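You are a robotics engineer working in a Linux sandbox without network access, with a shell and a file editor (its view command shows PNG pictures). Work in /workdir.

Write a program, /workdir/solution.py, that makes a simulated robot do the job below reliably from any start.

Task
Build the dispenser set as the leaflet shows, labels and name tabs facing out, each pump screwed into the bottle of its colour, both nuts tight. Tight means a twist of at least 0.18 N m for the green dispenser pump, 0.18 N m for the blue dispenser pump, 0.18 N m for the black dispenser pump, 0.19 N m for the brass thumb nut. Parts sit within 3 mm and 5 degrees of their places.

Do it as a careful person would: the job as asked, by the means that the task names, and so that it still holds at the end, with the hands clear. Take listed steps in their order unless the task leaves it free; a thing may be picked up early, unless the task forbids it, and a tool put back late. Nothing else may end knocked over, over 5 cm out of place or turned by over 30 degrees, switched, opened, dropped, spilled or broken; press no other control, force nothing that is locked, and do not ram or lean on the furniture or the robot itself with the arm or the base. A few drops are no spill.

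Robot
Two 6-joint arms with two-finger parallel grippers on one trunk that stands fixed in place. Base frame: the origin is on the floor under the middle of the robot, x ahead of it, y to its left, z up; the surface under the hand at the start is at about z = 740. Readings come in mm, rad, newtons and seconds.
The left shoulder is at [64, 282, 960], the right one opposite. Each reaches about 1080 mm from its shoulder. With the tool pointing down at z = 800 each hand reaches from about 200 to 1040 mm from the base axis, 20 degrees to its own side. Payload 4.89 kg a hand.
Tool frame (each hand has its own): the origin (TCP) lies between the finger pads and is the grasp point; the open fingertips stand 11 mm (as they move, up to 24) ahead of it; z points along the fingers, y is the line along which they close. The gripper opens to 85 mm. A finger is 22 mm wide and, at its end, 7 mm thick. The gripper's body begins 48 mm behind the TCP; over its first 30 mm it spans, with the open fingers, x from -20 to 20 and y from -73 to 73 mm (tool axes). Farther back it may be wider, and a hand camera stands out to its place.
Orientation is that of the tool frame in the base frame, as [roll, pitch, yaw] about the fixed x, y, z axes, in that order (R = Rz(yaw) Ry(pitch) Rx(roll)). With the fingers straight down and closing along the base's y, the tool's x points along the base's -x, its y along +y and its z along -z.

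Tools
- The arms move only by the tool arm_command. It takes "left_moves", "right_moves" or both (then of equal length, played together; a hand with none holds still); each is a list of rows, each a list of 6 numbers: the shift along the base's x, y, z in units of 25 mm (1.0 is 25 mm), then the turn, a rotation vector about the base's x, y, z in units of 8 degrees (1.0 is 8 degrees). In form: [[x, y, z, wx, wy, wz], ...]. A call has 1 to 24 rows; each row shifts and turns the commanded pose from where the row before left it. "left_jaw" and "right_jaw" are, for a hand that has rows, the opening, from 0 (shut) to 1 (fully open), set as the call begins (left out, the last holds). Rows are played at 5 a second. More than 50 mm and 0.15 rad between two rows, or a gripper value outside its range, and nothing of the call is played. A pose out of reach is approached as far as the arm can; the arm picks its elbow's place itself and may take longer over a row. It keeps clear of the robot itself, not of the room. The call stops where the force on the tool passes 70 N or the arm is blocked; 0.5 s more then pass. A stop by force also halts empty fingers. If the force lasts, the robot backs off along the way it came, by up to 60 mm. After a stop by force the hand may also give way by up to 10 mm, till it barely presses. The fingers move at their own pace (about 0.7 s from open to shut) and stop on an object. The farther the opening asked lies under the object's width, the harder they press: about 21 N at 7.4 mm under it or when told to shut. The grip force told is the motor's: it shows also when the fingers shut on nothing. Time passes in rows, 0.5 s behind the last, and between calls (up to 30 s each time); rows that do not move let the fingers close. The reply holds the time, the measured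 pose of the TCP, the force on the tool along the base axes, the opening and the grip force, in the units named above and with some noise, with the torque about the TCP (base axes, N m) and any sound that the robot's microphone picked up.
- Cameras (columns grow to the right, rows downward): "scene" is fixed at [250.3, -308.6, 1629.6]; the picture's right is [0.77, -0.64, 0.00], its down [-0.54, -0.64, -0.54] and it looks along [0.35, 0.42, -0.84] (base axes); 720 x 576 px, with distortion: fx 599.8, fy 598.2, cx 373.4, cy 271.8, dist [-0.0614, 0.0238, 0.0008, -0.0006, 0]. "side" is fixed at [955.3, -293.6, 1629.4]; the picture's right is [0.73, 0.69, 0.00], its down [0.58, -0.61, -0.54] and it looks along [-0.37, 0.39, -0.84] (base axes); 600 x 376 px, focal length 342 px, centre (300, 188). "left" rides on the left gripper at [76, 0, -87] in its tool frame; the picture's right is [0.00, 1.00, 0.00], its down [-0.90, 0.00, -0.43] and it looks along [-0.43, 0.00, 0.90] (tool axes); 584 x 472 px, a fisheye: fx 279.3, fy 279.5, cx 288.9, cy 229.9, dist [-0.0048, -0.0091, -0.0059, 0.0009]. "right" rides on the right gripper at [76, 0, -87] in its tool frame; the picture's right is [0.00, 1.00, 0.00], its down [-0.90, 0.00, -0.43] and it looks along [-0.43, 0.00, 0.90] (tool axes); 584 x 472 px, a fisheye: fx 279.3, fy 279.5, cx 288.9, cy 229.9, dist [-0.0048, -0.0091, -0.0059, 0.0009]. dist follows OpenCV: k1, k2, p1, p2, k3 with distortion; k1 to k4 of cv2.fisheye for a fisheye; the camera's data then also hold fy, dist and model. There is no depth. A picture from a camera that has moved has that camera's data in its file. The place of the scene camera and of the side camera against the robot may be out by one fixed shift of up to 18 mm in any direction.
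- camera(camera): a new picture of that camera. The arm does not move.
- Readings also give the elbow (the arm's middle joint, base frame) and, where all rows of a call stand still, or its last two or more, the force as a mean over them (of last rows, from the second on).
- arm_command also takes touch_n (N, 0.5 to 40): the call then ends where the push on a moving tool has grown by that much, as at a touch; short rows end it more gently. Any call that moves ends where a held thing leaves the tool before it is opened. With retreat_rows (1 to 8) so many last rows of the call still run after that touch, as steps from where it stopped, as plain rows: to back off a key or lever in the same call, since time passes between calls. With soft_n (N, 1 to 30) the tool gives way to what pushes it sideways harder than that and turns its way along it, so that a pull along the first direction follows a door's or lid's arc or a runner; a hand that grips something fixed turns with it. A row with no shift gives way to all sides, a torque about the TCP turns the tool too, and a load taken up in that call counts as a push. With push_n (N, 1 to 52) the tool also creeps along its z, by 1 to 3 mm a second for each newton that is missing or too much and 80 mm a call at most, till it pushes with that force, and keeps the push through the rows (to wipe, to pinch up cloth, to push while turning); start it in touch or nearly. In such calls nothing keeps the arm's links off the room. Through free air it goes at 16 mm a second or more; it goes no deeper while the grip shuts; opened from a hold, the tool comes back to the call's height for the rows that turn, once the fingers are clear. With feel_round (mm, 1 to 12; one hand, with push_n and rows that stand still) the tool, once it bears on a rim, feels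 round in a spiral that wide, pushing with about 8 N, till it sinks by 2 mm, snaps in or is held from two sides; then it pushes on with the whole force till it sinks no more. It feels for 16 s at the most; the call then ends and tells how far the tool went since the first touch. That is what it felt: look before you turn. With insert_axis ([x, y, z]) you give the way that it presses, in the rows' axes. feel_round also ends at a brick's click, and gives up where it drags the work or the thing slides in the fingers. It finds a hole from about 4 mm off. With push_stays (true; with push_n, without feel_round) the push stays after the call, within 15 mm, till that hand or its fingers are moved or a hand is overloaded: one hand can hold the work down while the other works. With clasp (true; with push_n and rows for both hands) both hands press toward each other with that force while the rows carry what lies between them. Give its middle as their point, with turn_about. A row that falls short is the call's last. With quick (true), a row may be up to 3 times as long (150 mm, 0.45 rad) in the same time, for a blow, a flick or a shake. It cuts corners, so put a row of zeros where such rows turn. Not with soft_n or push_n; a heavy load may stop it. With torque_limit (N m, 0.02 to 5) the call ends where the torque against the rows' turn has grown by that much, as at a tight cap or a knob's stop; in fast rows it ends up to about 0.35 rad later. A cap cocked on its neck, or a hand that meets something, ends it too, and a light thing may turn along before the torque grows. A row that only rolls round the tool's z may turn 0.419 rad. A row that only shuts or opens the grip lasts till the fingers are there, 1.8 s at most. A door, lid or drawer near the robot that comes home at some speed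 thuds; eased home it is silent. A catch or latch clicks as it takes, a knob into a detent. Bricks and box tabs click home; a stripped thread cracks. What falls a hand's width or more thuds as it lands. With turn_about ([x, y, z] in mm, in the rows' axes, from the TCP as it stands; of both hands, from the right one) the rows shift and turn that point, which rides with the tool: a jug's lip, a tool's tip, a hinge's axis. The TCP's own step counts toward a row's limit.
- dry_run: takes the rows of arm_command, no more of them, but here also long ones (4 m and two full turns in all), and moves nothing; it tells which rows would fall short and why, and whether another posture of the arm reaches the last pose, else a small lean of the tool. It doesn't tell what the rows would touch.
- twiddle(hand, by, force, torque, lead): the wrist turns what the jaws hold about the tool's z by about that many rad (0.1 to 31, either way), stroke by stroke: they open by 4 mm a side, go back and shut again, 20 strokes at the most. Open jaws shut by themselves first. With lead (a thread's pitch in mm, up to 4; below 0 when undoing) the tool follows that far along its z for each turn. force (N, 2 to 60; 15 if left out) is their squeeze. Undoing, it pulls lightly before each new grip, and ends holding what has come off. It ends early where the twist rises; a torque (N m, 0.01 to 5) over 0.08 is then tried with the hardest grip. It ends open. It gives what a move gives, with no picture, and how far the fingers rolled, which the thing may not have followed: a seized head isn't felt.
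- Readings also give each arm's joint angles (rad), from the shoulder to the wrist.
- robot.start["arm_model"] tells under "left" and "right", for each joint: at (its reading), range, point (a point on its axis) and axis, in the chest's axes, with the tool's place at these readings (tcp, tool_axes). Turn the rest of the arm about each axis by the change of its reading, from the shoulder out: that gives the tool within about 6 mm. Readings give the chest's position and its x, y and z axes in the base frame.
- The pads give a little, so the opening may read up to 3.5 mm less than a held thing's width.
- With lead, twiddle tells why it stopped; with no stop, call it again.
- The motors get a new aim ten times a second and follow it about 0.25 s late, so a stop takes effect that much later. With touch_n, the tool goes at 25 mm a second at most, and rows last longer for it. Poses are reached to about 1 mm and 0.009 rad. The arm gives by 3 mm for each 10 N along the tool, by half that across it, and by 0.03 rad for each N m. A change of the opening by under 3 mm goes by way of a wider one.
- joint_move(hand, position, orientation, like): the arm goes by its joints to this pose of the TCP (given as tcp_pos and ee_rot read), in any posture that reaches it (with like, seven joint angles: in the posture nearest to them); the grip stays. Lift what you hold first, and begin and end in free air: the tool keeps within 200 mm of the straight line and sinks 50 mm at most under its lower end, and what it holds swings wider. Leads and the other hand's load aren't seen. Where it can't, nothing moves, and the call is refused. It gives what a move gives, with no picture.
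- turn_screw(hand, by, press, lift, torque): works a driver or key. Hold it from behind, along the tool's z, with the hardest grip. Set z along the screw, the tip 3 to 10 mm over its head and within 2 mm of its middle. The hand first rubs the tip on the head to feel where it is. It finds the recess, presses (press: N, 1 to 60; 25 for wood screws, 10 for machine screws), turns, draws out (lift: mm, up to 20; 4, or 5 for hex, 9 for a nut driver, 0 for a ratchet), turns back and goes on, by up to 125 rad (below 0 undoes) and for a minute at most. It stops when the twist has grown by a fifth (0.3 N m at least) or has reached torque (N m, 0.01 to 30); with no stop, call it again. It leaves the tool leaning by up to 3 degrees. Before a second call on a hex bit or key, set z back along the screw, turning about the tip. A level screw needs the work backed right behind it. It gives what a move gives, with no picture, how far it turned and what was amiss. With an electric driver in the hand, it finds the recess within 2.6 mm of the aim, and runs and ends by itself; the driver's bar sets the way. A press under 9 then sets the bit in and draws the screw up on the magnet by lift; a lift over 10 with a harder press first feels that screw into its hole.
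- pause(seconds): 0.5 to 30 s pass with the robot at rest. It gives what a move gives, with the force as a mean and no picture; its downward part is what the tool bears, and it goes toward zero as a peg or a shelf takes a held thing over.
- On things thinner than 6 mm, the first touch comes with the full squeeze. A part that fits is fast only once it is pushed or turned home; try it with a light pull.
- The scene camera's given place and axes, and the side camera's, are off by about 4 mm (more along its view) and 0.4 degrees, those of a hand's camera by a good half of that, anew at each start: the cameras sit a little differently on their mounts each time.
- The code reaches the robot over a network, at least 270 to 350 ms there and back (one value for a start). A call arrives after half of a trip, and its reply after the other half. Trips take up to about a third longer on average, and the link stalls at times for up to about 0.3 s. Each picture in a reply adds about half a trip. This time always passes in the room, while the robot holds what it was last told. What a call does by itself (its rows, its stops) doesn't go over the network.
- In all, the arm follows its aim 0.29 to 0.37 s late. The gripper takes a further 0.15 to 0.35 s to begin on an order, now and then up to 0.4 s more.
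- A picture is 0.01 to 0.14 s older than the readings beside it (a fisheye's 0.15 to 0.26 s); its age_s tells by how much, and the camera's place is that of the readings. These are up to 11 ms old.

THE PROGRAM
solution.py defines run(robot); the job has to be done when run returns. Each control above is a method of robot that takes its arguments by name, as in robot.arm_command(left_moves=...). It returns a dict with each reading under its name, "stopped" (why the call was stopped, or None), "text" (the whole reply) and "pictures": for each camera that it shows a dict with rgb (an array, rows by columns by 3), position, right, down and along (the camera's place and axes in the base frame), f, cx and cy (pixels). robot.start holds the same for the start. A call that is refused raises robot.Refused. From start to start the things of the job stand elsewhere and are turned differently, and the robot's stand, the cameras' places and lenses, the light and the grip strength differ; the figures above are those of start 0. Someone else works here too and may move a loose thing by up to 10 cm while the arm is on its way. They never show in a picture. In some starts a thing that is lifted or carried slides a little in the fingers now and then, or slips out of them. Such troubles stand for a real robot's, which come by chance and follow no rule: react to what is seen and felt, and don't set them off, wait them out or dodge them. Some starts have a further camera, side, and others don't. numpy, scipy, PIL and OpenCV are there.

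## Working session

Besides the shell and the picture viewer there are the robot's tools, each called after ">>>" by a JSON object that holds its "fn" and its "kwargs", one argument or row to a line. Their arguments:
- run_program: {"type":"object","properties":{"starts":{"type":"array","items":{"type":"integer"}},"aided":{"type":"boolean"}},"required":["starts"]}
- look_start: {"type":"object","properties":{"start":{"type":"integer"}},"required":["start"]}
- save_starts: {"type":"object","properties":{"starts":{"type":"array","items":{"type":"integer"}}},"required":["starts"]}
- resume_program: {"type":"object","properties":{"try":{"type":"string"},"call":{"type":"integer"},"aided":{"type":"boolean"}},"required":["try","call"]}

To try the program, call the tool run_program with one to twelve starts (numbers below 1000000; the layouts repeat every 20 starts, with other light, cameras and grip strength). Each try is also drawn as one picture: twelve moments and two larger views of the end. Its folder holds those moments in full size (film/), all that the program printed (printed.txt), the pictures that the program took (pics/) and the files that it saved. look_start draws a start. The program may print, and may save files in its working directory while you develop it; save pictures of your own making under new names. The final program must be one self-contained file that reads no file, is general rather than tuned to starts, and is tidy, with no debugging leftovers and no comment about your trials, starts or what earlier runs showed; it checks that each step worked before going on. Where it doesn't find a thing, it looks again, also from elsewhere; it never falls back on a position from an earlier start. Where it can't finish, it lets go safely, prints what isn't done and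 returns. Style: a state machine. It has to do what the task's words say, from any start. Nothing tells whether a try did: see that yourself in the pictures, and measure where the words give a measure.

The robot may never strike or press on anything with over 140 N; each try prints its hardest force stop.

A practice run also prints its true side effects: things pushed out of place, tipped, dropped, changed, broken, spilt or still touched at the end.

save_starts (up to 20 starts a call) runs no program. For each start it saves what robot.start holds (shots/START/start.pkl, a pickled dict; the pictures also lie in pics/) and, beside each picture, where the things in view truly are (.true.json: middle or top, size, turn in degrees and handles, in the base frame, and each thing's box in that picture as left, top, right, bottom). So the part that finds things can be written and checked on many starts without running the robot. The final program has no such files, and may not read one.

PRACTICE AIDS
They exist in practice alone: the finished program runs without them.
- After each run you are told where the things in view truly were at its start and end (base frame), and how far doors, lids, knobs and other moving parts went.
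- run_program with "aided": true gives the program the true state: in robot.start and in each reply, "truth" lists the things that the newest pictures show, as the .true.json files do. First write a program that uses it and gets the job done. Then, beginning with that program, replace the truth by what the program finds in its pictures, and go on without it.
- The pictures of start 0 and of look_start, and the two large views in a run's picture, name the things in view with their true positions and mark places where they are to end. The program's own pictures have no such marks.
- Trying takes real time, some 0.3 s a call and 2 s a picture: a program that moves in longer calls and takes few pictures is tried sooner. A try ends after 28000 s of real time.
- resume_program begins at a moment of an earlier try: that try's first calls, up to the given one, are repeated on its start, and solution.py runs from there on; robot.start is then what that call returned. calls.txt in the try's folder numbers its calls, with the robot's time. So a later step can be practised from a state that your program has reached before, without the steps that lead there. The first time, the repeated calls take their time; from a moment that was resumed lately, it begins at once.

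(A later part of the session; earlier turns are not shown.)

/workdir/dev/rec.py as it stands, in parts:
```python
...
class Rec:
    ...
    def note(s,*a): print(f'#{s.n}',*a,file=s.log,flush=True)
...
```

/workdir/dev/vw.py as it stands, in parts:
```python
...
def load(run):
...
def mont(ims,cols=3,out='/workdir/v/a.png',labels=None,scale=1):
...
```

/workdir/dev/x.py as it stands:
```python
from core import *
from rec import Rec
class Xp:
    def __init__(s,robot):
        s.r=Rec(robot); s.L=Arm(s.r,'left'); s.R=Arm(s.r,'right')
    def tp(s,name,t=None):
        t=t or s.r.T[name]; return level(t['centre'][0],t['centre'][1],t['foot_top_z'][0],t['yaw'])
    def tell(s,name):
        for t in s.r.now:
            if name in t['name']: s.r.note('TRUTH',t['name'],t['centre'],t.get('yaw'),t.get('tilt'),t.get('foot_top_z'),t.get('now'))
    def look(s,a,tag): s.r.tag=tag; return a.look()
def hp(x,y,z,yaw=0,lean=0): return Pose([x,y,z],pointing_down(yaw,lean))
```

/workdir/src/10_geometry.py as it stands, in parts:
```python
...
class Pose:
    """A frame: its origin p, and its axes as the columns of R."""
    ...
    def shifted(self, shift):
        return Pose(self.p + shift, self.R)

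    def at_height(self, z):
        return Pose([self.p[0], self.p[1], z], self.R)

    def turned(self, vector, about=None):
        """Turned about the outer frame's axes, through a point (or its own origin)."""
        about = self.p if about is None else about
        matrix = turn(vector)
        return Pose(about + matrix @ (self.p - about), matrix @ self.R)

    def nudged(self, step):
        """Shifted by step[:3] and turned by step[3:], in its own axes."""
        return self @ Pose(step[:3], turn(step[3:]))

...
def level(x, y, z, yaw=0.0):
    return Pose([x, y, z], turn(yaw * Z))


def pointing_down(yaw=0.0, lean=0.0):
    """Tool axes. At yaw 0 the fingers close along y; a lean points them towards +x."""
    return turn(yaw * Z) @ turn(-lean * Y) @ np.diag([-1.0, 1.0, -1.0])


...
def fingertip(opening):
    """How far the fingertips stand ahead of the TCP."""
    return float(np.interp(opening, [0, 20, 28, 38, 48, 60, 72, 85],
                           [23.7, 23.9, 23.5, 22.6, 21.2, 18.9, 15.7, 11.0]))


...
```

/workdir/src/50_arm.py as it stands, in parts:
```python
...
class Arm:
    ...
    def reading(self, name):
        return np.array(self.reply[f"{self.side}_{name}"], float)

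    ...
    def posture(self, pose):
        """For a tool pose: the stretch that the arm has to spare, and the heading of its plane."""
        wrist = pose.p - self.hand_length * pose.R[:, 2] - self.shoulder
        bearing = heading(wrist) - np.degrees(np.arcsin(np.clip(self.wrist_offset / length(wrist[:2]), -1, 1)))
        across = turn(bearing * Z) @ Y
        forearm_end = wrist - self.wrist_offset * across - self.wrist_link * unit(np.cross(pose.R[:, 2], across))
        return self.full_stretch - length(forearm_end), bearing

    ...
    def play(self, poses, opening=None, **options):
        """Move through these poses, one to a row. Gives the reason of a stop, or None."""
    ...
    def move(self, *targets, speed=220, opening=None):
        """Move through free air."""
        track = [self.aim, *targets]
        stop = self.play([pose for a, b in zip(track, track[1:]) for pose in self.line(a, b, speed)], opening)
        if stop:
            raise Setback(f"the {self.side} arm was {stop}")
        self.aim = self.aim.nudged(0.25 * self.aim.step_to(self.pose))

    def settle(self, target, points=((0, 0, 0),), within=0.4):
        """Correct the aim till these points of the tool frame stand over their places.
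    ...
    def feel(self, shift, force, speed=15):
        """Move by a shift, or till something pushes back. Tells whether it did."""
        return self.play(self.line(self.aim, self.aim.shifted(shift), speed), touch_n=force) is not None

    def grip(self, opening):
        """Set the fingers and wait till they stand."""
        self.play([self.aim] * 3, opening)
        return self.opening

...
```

View /workdir/v/a.png

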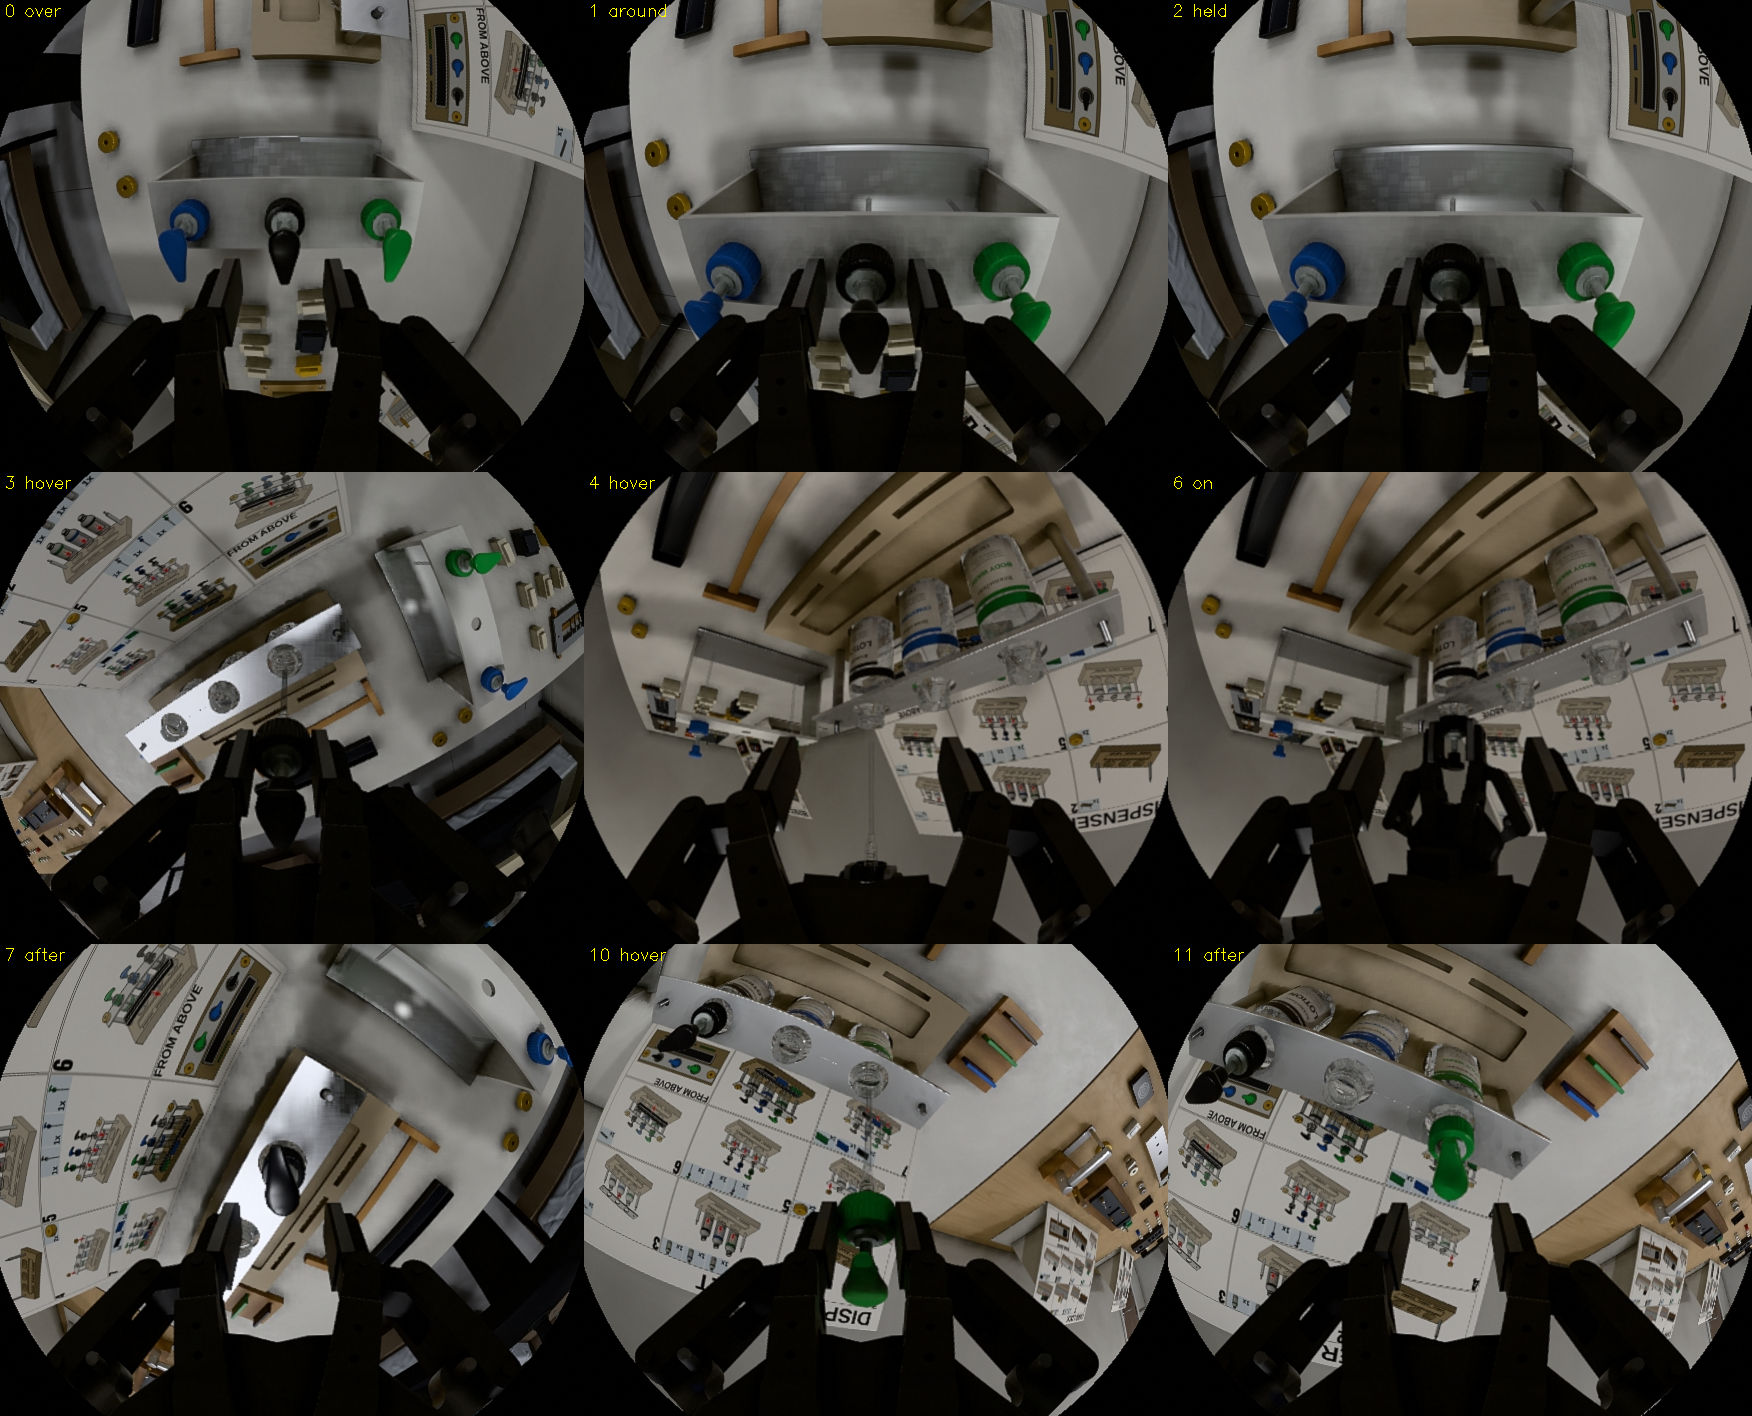

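```bash
cd /workdir && python3 - <<'E'
import sys; sys.path.insert(0,'dev')
from vw import *
A=load('007');B=load('008');C=load('006')
L=[A[2],A[3],A[4],A[6],B[12],B[14],B[15],B[19],B[20],B[21],C[15],C[17]]
mont([p['rgb'] for p in L],4,labels=[p['tag'] for p in L],scale=0.85)
E
```

```text
(no output)
```

View /workdir/v/a.png

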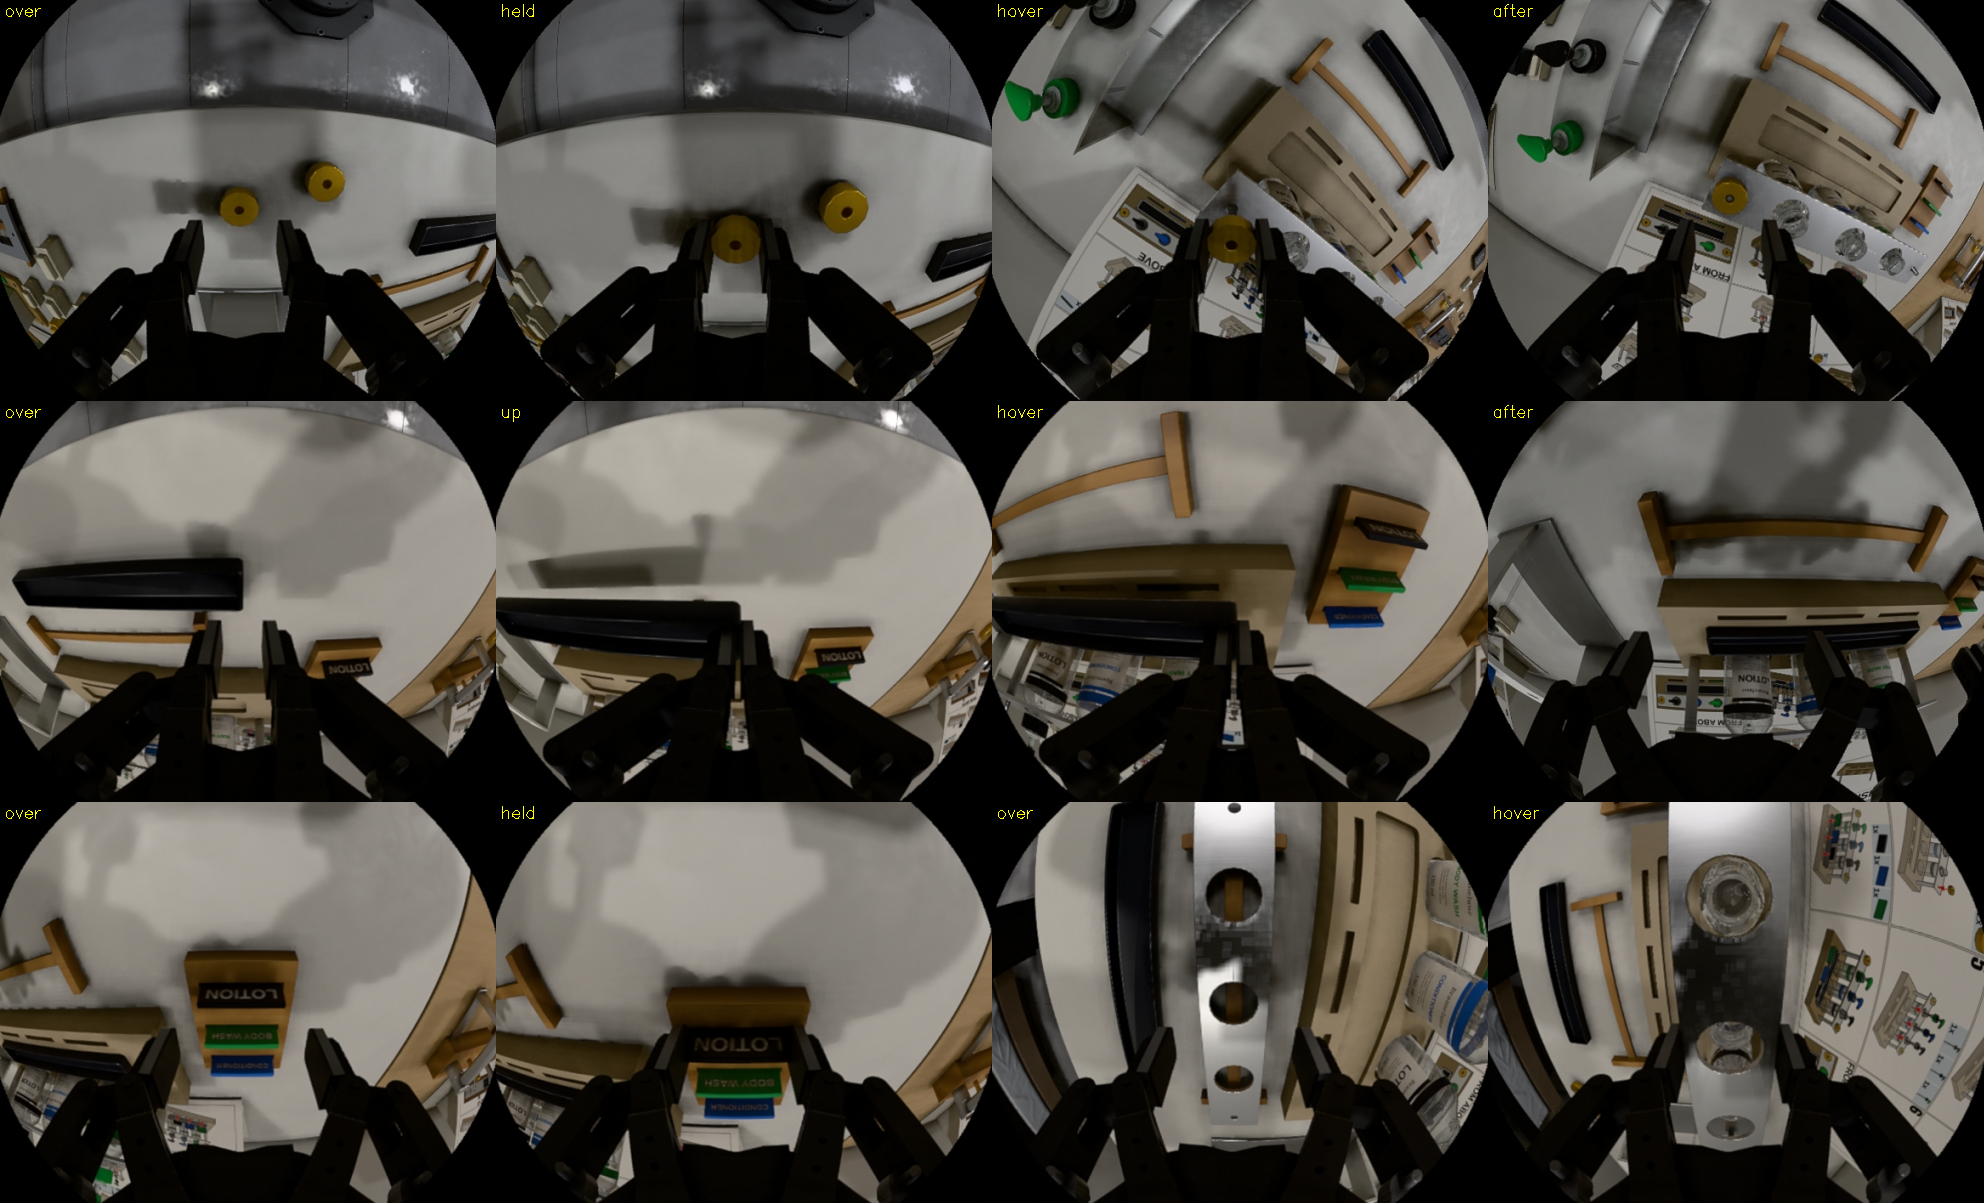

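```bash
cd /workdir && dev/lg 008 | sed -n '/^#4[5-9]/,/^#75/p' | cut -c1-200; tail -5 runs/007_start26/calls.txt; dev/lg 007 | tail -32 | cut -c1-260
```

```text
#45 arm r 6 {torque_limit: 0.1} [785.1,-72.4,890.4] [3.14,0,-1.571] w 28.0 g 25.6 F [0.2,0.1,0] T [0.04,-0.04,-0.01] 
#45 TRUTH black pump [785,-73,820] -90.0 0 [756,885]
#46 arm r 6 {torque_limit: 0.1} [784.9,-72.1,889.9] [-3.14,0.002,-2.611] w 28.0 g 25.8 F [2.2,-1.2,0] T [-0.05,-0.1,0.03] 
#46 TRUTH black pump [785,-72,820] -150.0 0 [755,884]
#47 arm r 6 {torque_limit: 0.1} [785.3,-72.5,889.4] [-3.141,0.002,2.621] w 28.0 g 25.5 F [-0.1,-0.6,0.1] T [-0.04,0,0.02] 
#47 TRUTH black pump [785,-72,819] 150.0 0 [755,884]
#48 arm r 3 {right_jaw: 0.47} [785.4,-72.5,889.4] [-3.141,0.002,2.621] w 40.5 g 0.0 F [-0.17,0.04,-0.09] T [-0.02,-0.01,-0.01] 
#48 TRUTH black pump [785,-72,819] 150.0 0 [755,884]
#49 arm r 2 [784.1,-72.2,940.7] [-3.141,0.002,2.621] w 40.5 g 0.1 F [-0.2,0.3,-0.6] T [0.01,0.04,0.02] 
#50 arm r 8 [785.2,-72.5,940.4] [3.14,0.003,-0.522] w 40.5 g 0.0 F [1.1,0.2,0.8] T [0.01,0.01,0.04] 
#51 arm r 11 {touch_n: 5} [785.3,-72.5,888.6] [3.14,0.004,-0.525] w 40.5 g 0.0 F [-0.5,-0.7,0.7] T [0.05,0.01,0.01] 
#52 arm r 3 {right_jaw: 0.0} [785.3,-72.5,888.8] [3.14,0.002,-0.525] w 28.0 g 25.5 F [0.14,-0.04,0.15] T [-0.03,-0.02,-0.02] 
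#52 TRUTH black pump [785,-72,819] 150.0 0 [755,884]
#53 arm r 6 {torque_limit: 0.1} [785.2,-72.6,888.3] [3.14,0.002,-1.569] w 28.0 g 25.4 F [-0.6,-0.8,0] T [-0.01,-0.03,0.03] 
#53 TRUTH black pump [785,-72,819] 91.0 0 [754,883]
#54 arm r 6 {torque_limit: 0.1} [785.2,-72.3,888.1] [3.141,0.002,-2.614] w 28.0 g 26.0 F [-0.4,0.5,0.2] T [-0.01,-0.01,0.04] 
#54 TRUTH black pump [785,-72,818] 31.0 0 [754,883]
#55 arm r 6 {torque_limit: 0.1} [785.1,-72.1,887.6] [-3.14,0.004,2.622] w 28.0 g 25.5 F [-0.6,0.5,-0.5] T [0.02,-0.03,0.11] 
#55 TRUTH black pump [785,-73,818] -29.0 0 [753,882]
#56 arm r 3 {right_jaw: 0.47} [785,-72.1,887.6] [-3.14,0.004,2.622] w 40.5 g 0.0 F [-0.27,0.02,0.11] T [0,-0.03,0.04] 
#56 TRUTH black pump [785,-73,818] -29.0 0 [753,882]
#57 arm r 2 [784.2,-72.3,939.1] [-3.141,0.004,2.622] w 40.5 g 0.0 F [0.1,0.8,-0.5] T [0.01,-0.01,-0.02] 
#58 arm r 8 [784.3,-72.2,939.3] [3.138,0,-0.518] w 40.5 g 0.0 F [0.3,-0.4,-0.4] T [-0.01,0.03,-0.02] 
#59 arm r 11 {touch_n: 5} [784.7,-72.3,887.6] [3.138,0,-0.52] w 40.5 g 0.0 F [-1.6,-0.5,-1.3] T [0.03,0,0.01] 
#60 arm r 3 {right_jaw: 0.0} [784.6,-72.3,887.4] [3.138,0,-0.52] w 27.9 g 25.9 F [-0.02,0.25,0.01] T [0.02,0.03,0.01] 
#60 TRUTH black pump [785,-72,818] -29.0 0 [753,882]
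#61 arm r 6 {torque_limit: 0.1} [784.7,-72.3,887.3] [3.138,-0.002,-0.625] w 27.9 g 25.8 F [0.1,0.6,-0.2] T [0,-0.03,0] STOP3 the torque grew by the amount asked; the commanded pose is now the measured
#61 TRUTH black pump [785,-72,817] -35.0 0 [753,882]
#62 arm r 3 [784.6,-72.2,887.3] [3.138,-0.002,-0.676] w 27.9 g 25.8 F [-0.06,-0.09,0.09] T [-0.01,0,0.01] 
#62 TRUTH black pump [785,-72,817] -38.0 0 [753,882]
#63 arm r 3 [784.6,-72.2,887.3] [3.14,-0.001,-0.729] w 27.9 g 25.8 F [-0.03,0.04,-0.1] T [0.01,-0.01,0] 
#63 TRUTH black pump [785,-72,817] -41.0 0 [753,882]
#64 arm r 3 [784.6,-72.2,887.3] [3.14,-0.002,-0.775] w 27.9 g 25.9 F [0.17,-0.14,0.07] T [0.01,0.01,0.2] 
#64 TRUTH black pump [785,-72,817] -44.0 0 [753,882]
#65 arm r 3 [784.6,-72.2,887.3] [3.14,-0.002,-0.824] w 27.9 g 26.4 F [0.06,-0.19,0.02] T [-0.02,-0.01,0.24] 
#65 TRUTH black pump [785,-72,817] -47.0 0 [753,882]
#66 arm r 3 [784.6,-72.1,887.3] [3.14,-0.001,-0.878] w 27.9 g 26.1 F [-0.19,0.04,-0.09] T [0.03,-0.01,0.29] 
#66 TRUTH black pump [785,-72,817] -50.0 0 [753,882]
#67 arm r 3 [784.6,-72.1,887.2] [3.14,-0.002,-0.927] w 27.9 g 26.1 F [0.23,-0.06,0.05] T [0,0,0.32] 
#67 TRUTH black pump [785,-72,817] -52.0 0 [753,882]
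#68 arm r 3 [784.7,-72.1,887.2] [3.14,-0.002,-0.981] w 27.9 g 25.8 F [0.44,-0.13,0.03] T [-0.02,0,0.32] 
#68 TRUTH black pump [785,-72,817] -55.0 0 [753,882]
#69 arm r 3 [784.7,-72.1,887.2] [3.14,-0.002,-1.028] w 28.5 g 26.6 F [0.59,-0.48,0.1] T [-0.01,-0.02,0.5] 
#69 TRUTH black pump [785,-72,817] -57.0 0 [753,882]
#70 arm r 3 {right_jaw: 0.47} [784.7,-72.1,887.2] [3.14,-0.002,-1.045] w 40.3 g 0.1 F [0.27,-0.01,-0.05] T [0.02,0.01,-0.01] 
#71 arm r 2 [784.5,-72,946.2] [3.14,-0.004,-1.045] w 40.3 g 0.1 F [0.8,1.9,0] T [-0.05,-0.03,0.02] 
#73 shot 7 right after
#73 TRUTH black pump [785,-72,817] -54.0 0 [753,882]
#74 arm r 11 {right_jaw: 0.47} [795.1,-282,951.6] [-3.136,0.386,-1.564] w 40.3 g 0.0 F [-0.3,0.1,0.8] T [0.01,0.03,-0.01] 
#76 shot 8 right over
#77 arm r 14 {touch_n: 5} [795.1,-282.1,881.6] [-3.136,0.386,-1.564] w 40.3 g 0.1 F [-0.3,-0.8,-1.3] T [0.01,0.04,-0.01] 
#78 arm r 3 [795.1,-282,882] [-3.136,0.386,-1.564] w 40.3 g 0.0 F [0,-0.1,0.4] T [0.02,0.01,0.03] 
#79 arm r 3 [794.7,-282.6,882.1] [-3.136,0.386,-1.564] w 40.3 g 0.1 F [-0.6,-0.2,0.6] T [-0.03,0,0.03] 
#80 arm r 3 {right_jaw: 0.0} [794.7,-282.6,882] [-3.136,0.386,-1.564] w 27.9 g 26.0 F [0.07,-0.06,0.24] T [0,-0.03,0] 
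#82 shot 9 right held
#82 TRUTH green pump [795,-275,811] -90.0 0 [747,876]
#83 arm r 24 [698.3,54.3,1017.7] [3.138,0.386,-2.62] w 27.9 g 26.1 F [-0.5,-0.1,0.5] T [-0.02,0,0.01] 
#84 arm r 3 [777.6,67.8,1018.1] [3.138,0.386,-2.62] w 27.9 g 25.8 F [-0.4,0.4,0.4] T [0.02,-0.01,-0.02] 
#86 shot 10 right hover
#86 TRUTH green pump [784,72,947] -150.0 0 [882,1012]
#87 arm r 23 {touch_n: 4} [778.5,68.3,906.2] [3.138,0.386,-2.62] w 27.9 g 25.4 F [-0.1,0.1,-0.9] T [-0.01,0.02,-0.02] 
#88 arm r 9 {touch_n: 6} [778.4,68.2,892.9] [3.138,0.386,-2.62] w 27.9 g 26.1 F [0.3,0,0.7] T [-0.02,-0.03,0.01] STOP8 
#88 TRUTH green pump [785,72,822] -150.0 0 [758,887]
#89 arm r 3 {right_jaw: 0.47} [778.4,68.2,892.9] [3.138,0.386,-2.62] w 40.5 g 0.1 F [0.11,0.1,-0.02] T [0.03,0,-0.04] 
#89 TRUTH green pump [785,73,822] -150.0 0 [758,887]
#90 arm r 2 [777.4,68.9,952.1] [3.138,0.386,-2.62] w 40.5 g 0.0 F [0.5,0.3,-0.3] T [0.02,-0.02,-0.03] 
#92 shot 11 right after
#92 TRUTH green pump [785,73,822] -150.0 0 [758,887]
#93 arm r 14 [499.9,-350.7,1049.4] [3.141,-0.001,-3.138] w 40.5 g 0.0 F [-0.2,0.1,0] T [-0.02,-0.02,-0.01] 
#94 arm l 15 {left_jaw: 0.26} [562.4,109.7,811.9] [3.136,0.317,3.125] w 21.5 g 0.1 F [-0.3,-0.8,0] T [0,-0.01,0.01] 
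#96 shot 12 left over
#97 arm l 8 {touch_n: 5} [562.1,109.1,771.5] [3.136,0.317,3.125] w 21.5 g 0.0 F [0.1,0.3,0] T [0.05,0,-0.01] 
#98 arm l 3 [563,110.5,771.6] [3.136,0.317,3.125] w 21.5 g 0.0 F [0.3,0.4,-0.7] T [0,0.01,0.01] 
#99 arm l 3 {left_jaw: 0.0} [563,110.5,771.5] [3.136,0.317,3.124] w 2.9 g 21.3 F [0.05,-0.03,-0.11] T [0.01,0.01,-0.02] 
#101 shot 13 left held
#101 TRUTH drip trough [568,2,748] -91.0 0 [740,756]
#102 arm l 2 [562.4,110,825.9] [3.135,0.316,3.124] w 2.9 g 21.0 F [0.2,-0.5,0.1] T [0.05,0.03,-0.01] 
#104 shot 14 left up
#104 TRUTH drip trough [568,2,800] -91.0 1 [790,811]
#105 arm l 6 [705.7,109.2,826.8] [3.14,0.313,-3.14] w 3.4 g 21.1 F [0.3,-0.2,-0.7] T [0.01,0.01,0.04] 
#107 shot 15 left hover
#108 arm r 11 {right_jaw: 1.0} [659.5,-90,829.1] [-3.138,0.436,-3.139] w 85.0 g 0.1 F [-0.6,0,-0.1] T [0.05,0.01,-0.04] 
#110 shot 16 right hover
#110 TRUTH drip trough [714,1,800] -89.0 2 [789,811]
#111 arm l 7 [731.6,108.5,809.3] [3.14,0.313,-3.142] w 3.4 g 21.0 F [-0.3,0.1,-1.1] T [0.1,0.04,-0.12] 
#112 arm l 3 [730.6,108.8,809.5] [3.14,0.314,-3.138] w 3.4 g 21.2 F [-0.3,0.1,-0.4] T [0.05,-0.02,-0.03] 
#113 arm l 3 [730.6,108.8,809.1] [3.142,0.314,-3.138] w 3.4 g 21.4 F [-0.6,0.8,-0.8] T [0.04,-0.03,-0.01] 
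#115 shot 17 left low
#117 shot 18 right low
#117 TRUTH drip trough [739,1,783] -90.0 1 [772,794]
#118 arm l 7 {touch_n: 5} [731.1,108.8,798.1] [3.142,0.314,-3.138] w 2.8 g 20.9 F [-0.1,-0.9,1] T [-0.01,0.02,0.03] STOP6 
#118 TRUTH drip trough [738,0,774] -90.0 0 [766,783]
#119 arm l 3 {left_jaw: 0.19} [731,108.8,798.2] [3.142,0.314,-3.138] w 16.1 g 0.0 F [-0.21,-0.28,0.39] T [-0.02,0,-0.03] 
#120 arm l 3 [670.2,108.4,858] [-3.141,0.316,-3.138] w 16.1 g 0.0 F [-0.2,-0.3,0.6] T [0,0,-0.02] 
#122 shot 19 right after
#122 TRUTH drip trough [738,0,774] -90.0 0 [766,782]
#123 arm l 10 {left_jaw: 0.8} [663.8,213.6,815.9] [3.136,0.262,3.1] w 68.5 g 0.0 F [0.7,-0.3,0.3] T [-0.02,0,0.02] 
#125 shot 20 left over
#126 arm l 8 {touch_n: 5} [664.3,213.5,776.6] [3.136,0.264,3.1] w 68.5 g 0.1 F [0.5,0.3,-0.1] T [0,-0.02,-0.01] 
#127 arm l 3 [664.3,213.5,776.3] [3.136,0.264,3.1] w 68.5 g 0.0 F [-0.3,-0.6,-0.1] T [-0.02,-0.03,0] 
#128 arm l 3 {left_jaw: 0.0} [664.3,213.4,776.6] [3.138,0.264,3.102] w 54.0 g 25.3 F [0.05,-0.28,1.62] T [-0.08,0.02,-0.03] 
#130 shot 21 left held
#130 TRUTH black name tab [667,213,759] -92.0 0 [745,773]
#131 arm l 12 [688.5,12.2,826.8] [-3.032,0.299,3.074] w 54.0 g 26.0 F [0.5,5.8,3.4] T [-0.38,0.03,-0.14] STOP12 the force on the tool passed its limit at 70 N (the readings are from after the stop) (h
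148 438.0 s twiddle
149 475.0 s twiddle
150 476.4 s arm_command
151 477.7 s pause
152 478.1 s camera
#39 TRUTH brass thumb nut [785,-128,866] -161.0 0 [859,873]
#39 TRUTH brass thumb nut [508,-219,747] 134.0 0 [740,754]
#39 .007,0.712]
right_wrist_force: [0,0.2,0.4]
right_mean force: [-0.14,0.34,0.02]
right_ft_torque: [-0.01,0.03,0.02]
right_width: 39.1
right_grip_force: 0.0
right_joint angles: [0.211,0.787,0,1.117,1.897,1.576,2.641]
right_elbow: [350,-350,1259.8]
chest position: [0.1,-0.1,959.9]
chest axes: [[1,0,0],[0,1,0],[0,0,1]]
fingers rolled: 15.708
strokes: 6 438.0 50.54641914367676
#40 twi r 0 {hand: right,by: 31,lead: 1,torque: 0.28} [785,-128,888.8] [-3.135,-0.002,-2.709] w 38.4 g 0.1 F [-0.19,0.14,0.1] T [0.01,0.03,-0.02] the twist at the wrist rose to the torque asked for {fingers rolled: 4.171,strokes: 4}
#40 TRUTH brass thumb nut [785,-128,865] -42.0 0 [858,872]
#40 TRUTH brass thumb nut [508,-219,747] 134.0 0 [740,754]
#40 force: [-0.19,0.14,0.1]
right_ft_torque: [0.01,0.03,-0.02]
right_width: 38.4
right_grip_force: 0.1
right_joint angles: [0.213,0.785,0,1.122,1.908,1.578,-0.22]
right_elbow: [352.9,-347.8,1261.8]
chest position: [0.1,-0.1,959.9]
chest axes: [[1,0,0],[0,1,0],[0,0,1]]
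fingers rolled: 4.171
strokes: 4
stopped: the twist at the wrist rose to the torque asked for 475.0 28.318681955337524
#41 arm r 2 [784.9,-127.9,938.4] [-3.135,-0.002,-2.709] w 38.4 g 0.0 F [-0.6,0.2,0.4] T [0,-0.02,0.02] 
#43 shot 6 right after
#43 TRUTH brass thumb nut [785,-128,865] -42.0 0 [858,872]
#43 TRUTH brass thumb nut [508,-219,747] 134.0 0 [740,754]
```

```bash
cd /workdir && python3 -c "
import pickle;m=pickle.load(open('shots/6/start.pkl','rb'))['arm_model'];print(m['left']['range'],m['right']['range'])"; dev/lg 007 | grep -E "TRUTH brass thumb nut \[78|twi" | cut -c1-220 | tail -12
cat > solution.py <<'E'
import sys; sys.path.insert(0,'/workdir/dev')
from x import *
def run(robot):
    robot.start.setdefault('arm_model',pickle.load(open('/workdir/shots/6/start.pkl','rb'))['arm_model'])
    x=Xp(robot); L,R=x.L,x.R
    B=level(785.0,0,740)
    R.move(R.aim.at_height(1000),hp(450,-450,1050))
    def roll(a,ang,step=20,pitch=0,**k):
        n=int(np.ceil(abs(ang)/step)); return a.play([a.aim.turned(ang*(i+1)/n*Z).shifted(pitch*ang/360*(i+1)/n*Z) for i in range(n)],**k)
    def tell(name,near):
        for t in x.r.now:
            if name in t['name'] and 'head' not in t['name'] and abs(t['centre'][1]-near)<20: x.r.note('TRUTH',t['name'],t['centre'],t.get('yaw'),t.get('tilt'),t.get('foot_top_z'))
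    G=Pose([0,0,fingertip(27)+3],pointing_down(0)); P=level(508,-219,740,-60)
    L.move((P@G).at_height(1000),(P@G).shifted(40*Z),opening=42); L.feel(-40*Z,5,25); L.settle(P@G); L.grip(0)
    T=B@level(0,128,134,0); b=L.posture(T@G)[1]; T=B@level(0,128,134,b+168)
    L.move(L.aim.at_height(1000),(T@G).at_height(1000),T@G); L.settle(T@G); x.look(L,'hover'); L.feel(-15*Z,6); tell('nut',128); L.feel(-15*Z,6); tell('nut',128)
    for s in range(9):
        stop=roll(L,-336,23.9 if s<5 else 8,1,torque_limit=.1); tell('nut',128)
        if stop: break
        L.grip(38); roll(L,336,23.9); L.grip(0)
    for i in range(14):
        L.play([L.aim.turned(-3*Z)]*3); tell('nut',128)
        if abs(L.reading('ft_torque')[2])>.35: break
    L.grip(40); L.move(L.aim.shifted(60*Z)); x.look(L,'after'); tell('nut',128)
    L.move(hp(600,200,950,-30,45)); x.look(L,'obs'); x.tell('bottle'); L.move(hp(500,350,1050))
    for name,px,y,y0 in (('black',725,-72,90),('blue',655,0,150)):
        G=Pose([0,0,fingertip(28)+6],pointing_down(0)); P=level(px,-275,855,-90)
        R.move(R.aim.at_height(1000),(P@G).at_height(1000),(P@G).shifted(55*Z),opening=40); R.feel(-55*Z,5,25); R.settle(P@G); R.grip(0)
        T=B@level(0,y,134,y0)
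        R.move(R.aim.shifted(135*Z),(T@G).shifted([-80,-100,118]),(T@G).shifted([-60,0,118]),(T@G).shifted(118*Z)); x.look(R,'hover')
        R.feel(-112*Z,4,25); R.settle(T@G); R.feel(-25*Z,4); 
        R.move(R.aim.shifted(-1.5*Z)); x.look(L,'obs'); tell('',y)
        for s in range(6):
            stop=roll(R,-165,20 if s<3 else 4,3,torque_limit=.1); tell('',y)
            if stop: break
            R.grip(40); a=R.aim; R.move(a.shifted(52*Z)); roll(R,165,23.9); R.feel(-52*Z,5,25); R.grip(0)
        for i in range(14):
            R.play([R.aim.turned(-3*Z)]*3); tell('',y)
            if abs(R.reading('ft_torque')[2])>.3: break
        R.grip(40); R.move(R.aim.shifted(60*Z)); tell('',y)
    R.move(R.aim.at_height(1000),hp(450,-400,1050))
    for name,P,y in (('black name tab',level(667,213,745,-92),-72),('green name tab',level(707,212,745,-92),72)):
        G=Pose([0,0,20],pointing_down(90,15)).nudged([0,0,-fingertip(54)+9,0,0,0])
        L.move(hp(620,200,900,0,15),(P@G).shifted(40*Z),opening=68); L.feel(-40*Z,5,25); L.settle(P@G); L.grip(0); x.look(L,'held'); x.tell(name)
        T=B@level(-78,y,35,-90)
        L.move(L.aim.shifted(60*Z),(T@G).shifted([-40,212-y,30]),(T@G).shifted([-40,0,30]),(T@G).shifted(8*Z)); L.move(T@G,speed=25); L.settle(T@G,[G.inv().p]); x.look(L,'hover'); x.tell(name)
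        L.feel(-25*Z,5); x.tell(name); L.feel(-25*Z,12); x.tell(name); x.look(L,'in'); L.grip(64); L.move(L.aim.shifted([-10,0,40])); x.look(L,'after'); x.tell(name)
E
```

```text
[[-2.96706, 2.96706], [-1.65806, 1.95477], [0.0, 0.0], [0.03491, 2.86234], [-1.15192, 4.76475], [-2.96706, 2.96706], [-3.05433, 3.05433]] [[-2.96706, 2.96706], [-1.65806, 1.95477], [0.0, 0.0], [0.03491, 2.86234], [-1.15192, 4.76475], [-2.96706, 2.96706], [-3.05433, 3.05433]]
#33 TRUTH brass thumb nut [785,-129,876] 48.0 1 [868,883]
#34 TRUTH brass thumb nut [785,-129,875] 18.0 1 [868,882]
#35 TRUTH brass thumb nut [784,-128,875] -12.0 1 [868,883]
#37 TRUTH brass thumb nut [785,-128,871] -15.0 0 [864,878]
#38 twi r 0 {hand: right,by: 31,lead: 1,torque: 0.28} [785,-127.7,892.5] [3.126,0.003,0.705] w 40.2 g 0.1 F [0.15,-0.08,0.09] T [0.04,0,0] {fingers rolled: 18.151,strokes: 7}
#38 TRUTH brass thumb nut [785,-128,868] 25.0 0 [861,875]
#39 twi r 0 {hand: right,by: 31,lead: 1,torque: 0.28} [784.9,-128.3,889.6] [3.14,0.007,0.712] w 39.1 g 0.0 F [-0.14,0.34,0.02] T [-0.01,0.03,0.02] {fingers rolled: 15.708,strokes: 6}
#39 TRUTH brass thumb nut [785,-128,866] -161.0 0 [859,873]
#40 twi r 0 {hand: right,by: 31,lead: 1,torque: 0.28} [785,-128,888.8] [-3.135,-0.002,-2.709] w 38.4 g 0.1 F [-0.19,0.14,0.1] T [0.01,0.03,-0.02] the twist at the wrist rose to the torque asked for {fingers rolled: 4.171
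#40 TRUTH brass thumb nut [785,-128,865] -42.0 0 [858,872]
stopped: the twist at the wrist rose to the torque asked for 475.0 28.318681955337524
#43 TRUTH brass thumb nut [785,-128,865] -42.0 0 [858,872]
```

>>> {"fn": "resume_program", "kwargs": {
  "try": "007_start26",
  "call": 151,
  "aided": true
}}

```text
start 26: the program ran to its end; ended at 830 s after 162 calls; force stops 0; side effects: none; picture: runs/009_start26/film.png
truly, at the start (base frame, mm): body wash bottle middle [485.0, 267.0, 804.0], turned -1.0 degrees; green name tab middle [707.0, 212.0, 759.0], turned -92.0 degrees; conditioner bottle middle [818.0, 329.0, 804.0], turned 86.0 degrees; blue name tab middle [747.0, 210.0, 759.0], turned -92.0 degrees; lotion bottle middle [712.0, 301.0, 804.0], turned -90.0 degrees; black name tab middle [667.0, 213.0, 759.0], turned -92.0 degrees; locking bar middle [641.0, -31.0, 756.0], turned -87.0 degrees; drip trough middle [568.0, 1.0, 748.0], turned -91.0 degrees; green dispenser pump middle [795.0, -275.0, 811.0], turned -90.0 degrees; blue dispenser pump middle [655.0, -275.0, 811.0], turned -90.0 degrees; black dispenser pump middle [725.0, -275.0, 811.0], turned -90.0 degrees; brass thumb nut middle [527.0, -278.0, 747.0], turned 128.0 degrees; brass thumb nut middle [508.0, -219.0, 747.0], turned 134.0 degrees; blue dispenser pump head middle [655.0, -280.0, 896.0], slid to -0.0 (shut 0.0, open 11.0); black dispenser pump head middle [725.0, -280.0, 896.0], slid to -0.0 (shut 0.0, open 11.0); green dispenser pump head middle [795.0, -280.0, 896.0], slid to -0.0 (shut 0.0, open 11.0)
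truly, at the end (base frame, mm): body wash bottle middle [785.0, 72.0, 810.0], turned -90.0 degrees; green name tab middle [707.0, 72.0, 776.0], turned -91.0 degrees; conditioner bottle middle [785.0, 0.0, 810.0], turned -112.0 degrees; blue name tab middle [748.0, 211.0, 759.0], turned -92.0 degrees; lotion bottle middle [785.0, -71.0, 810.0], turned -110.0 degrees; black name tab middle [707.0, -72.0, 776.0], turned -90.0 degrees; locking bar middle [786.0, 0.0, 856.0], turned -90.0 degrees; drip trough middle [568.0, 1.0, 748.0], turned -91.0 degrees; green dispenser pump middle [795.0, -275.0, 811.0], turned -90.0 degrees; blue dispenser pump middle [785.0, 0.0, 817.0], turned -47.0 degrees; black dispenser pump middle [785.0, -71.0, 817.0], turned -105.0 degrees; brass thumb nut middle [785.0, -128.0, 865.0], turned -42.0 degrees; brass thumb nut middle [510.0, -290.0, 747.0], turned 136.0 degrees; dispenser stand middle [755.0, 0.0, 805.0], turned -90.0 degrees; blue dispenser pump head middle [788.0, -4.0, 902.0], slid to -0.0 (shut 0.0, open 11.0); bar rest middle [641.0, -31.0, 747.0], turned -87.0 degrees
truly, parts that move: blue dispenser pump head slides from 0 (shut) to 11 (open) mm: -0 at the start, -0 to -0 on the way, -0 at the end; black dispenser pump head slides from 0 (shut) to 11 (open) mm: -0 at the start, -0 to -0 on the way, -0 at the end; green dispenser pump head slides from 0 (shut) to 11 (open) mm: -0 at the start, -0 to -0 on the way, -0 at the end
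```

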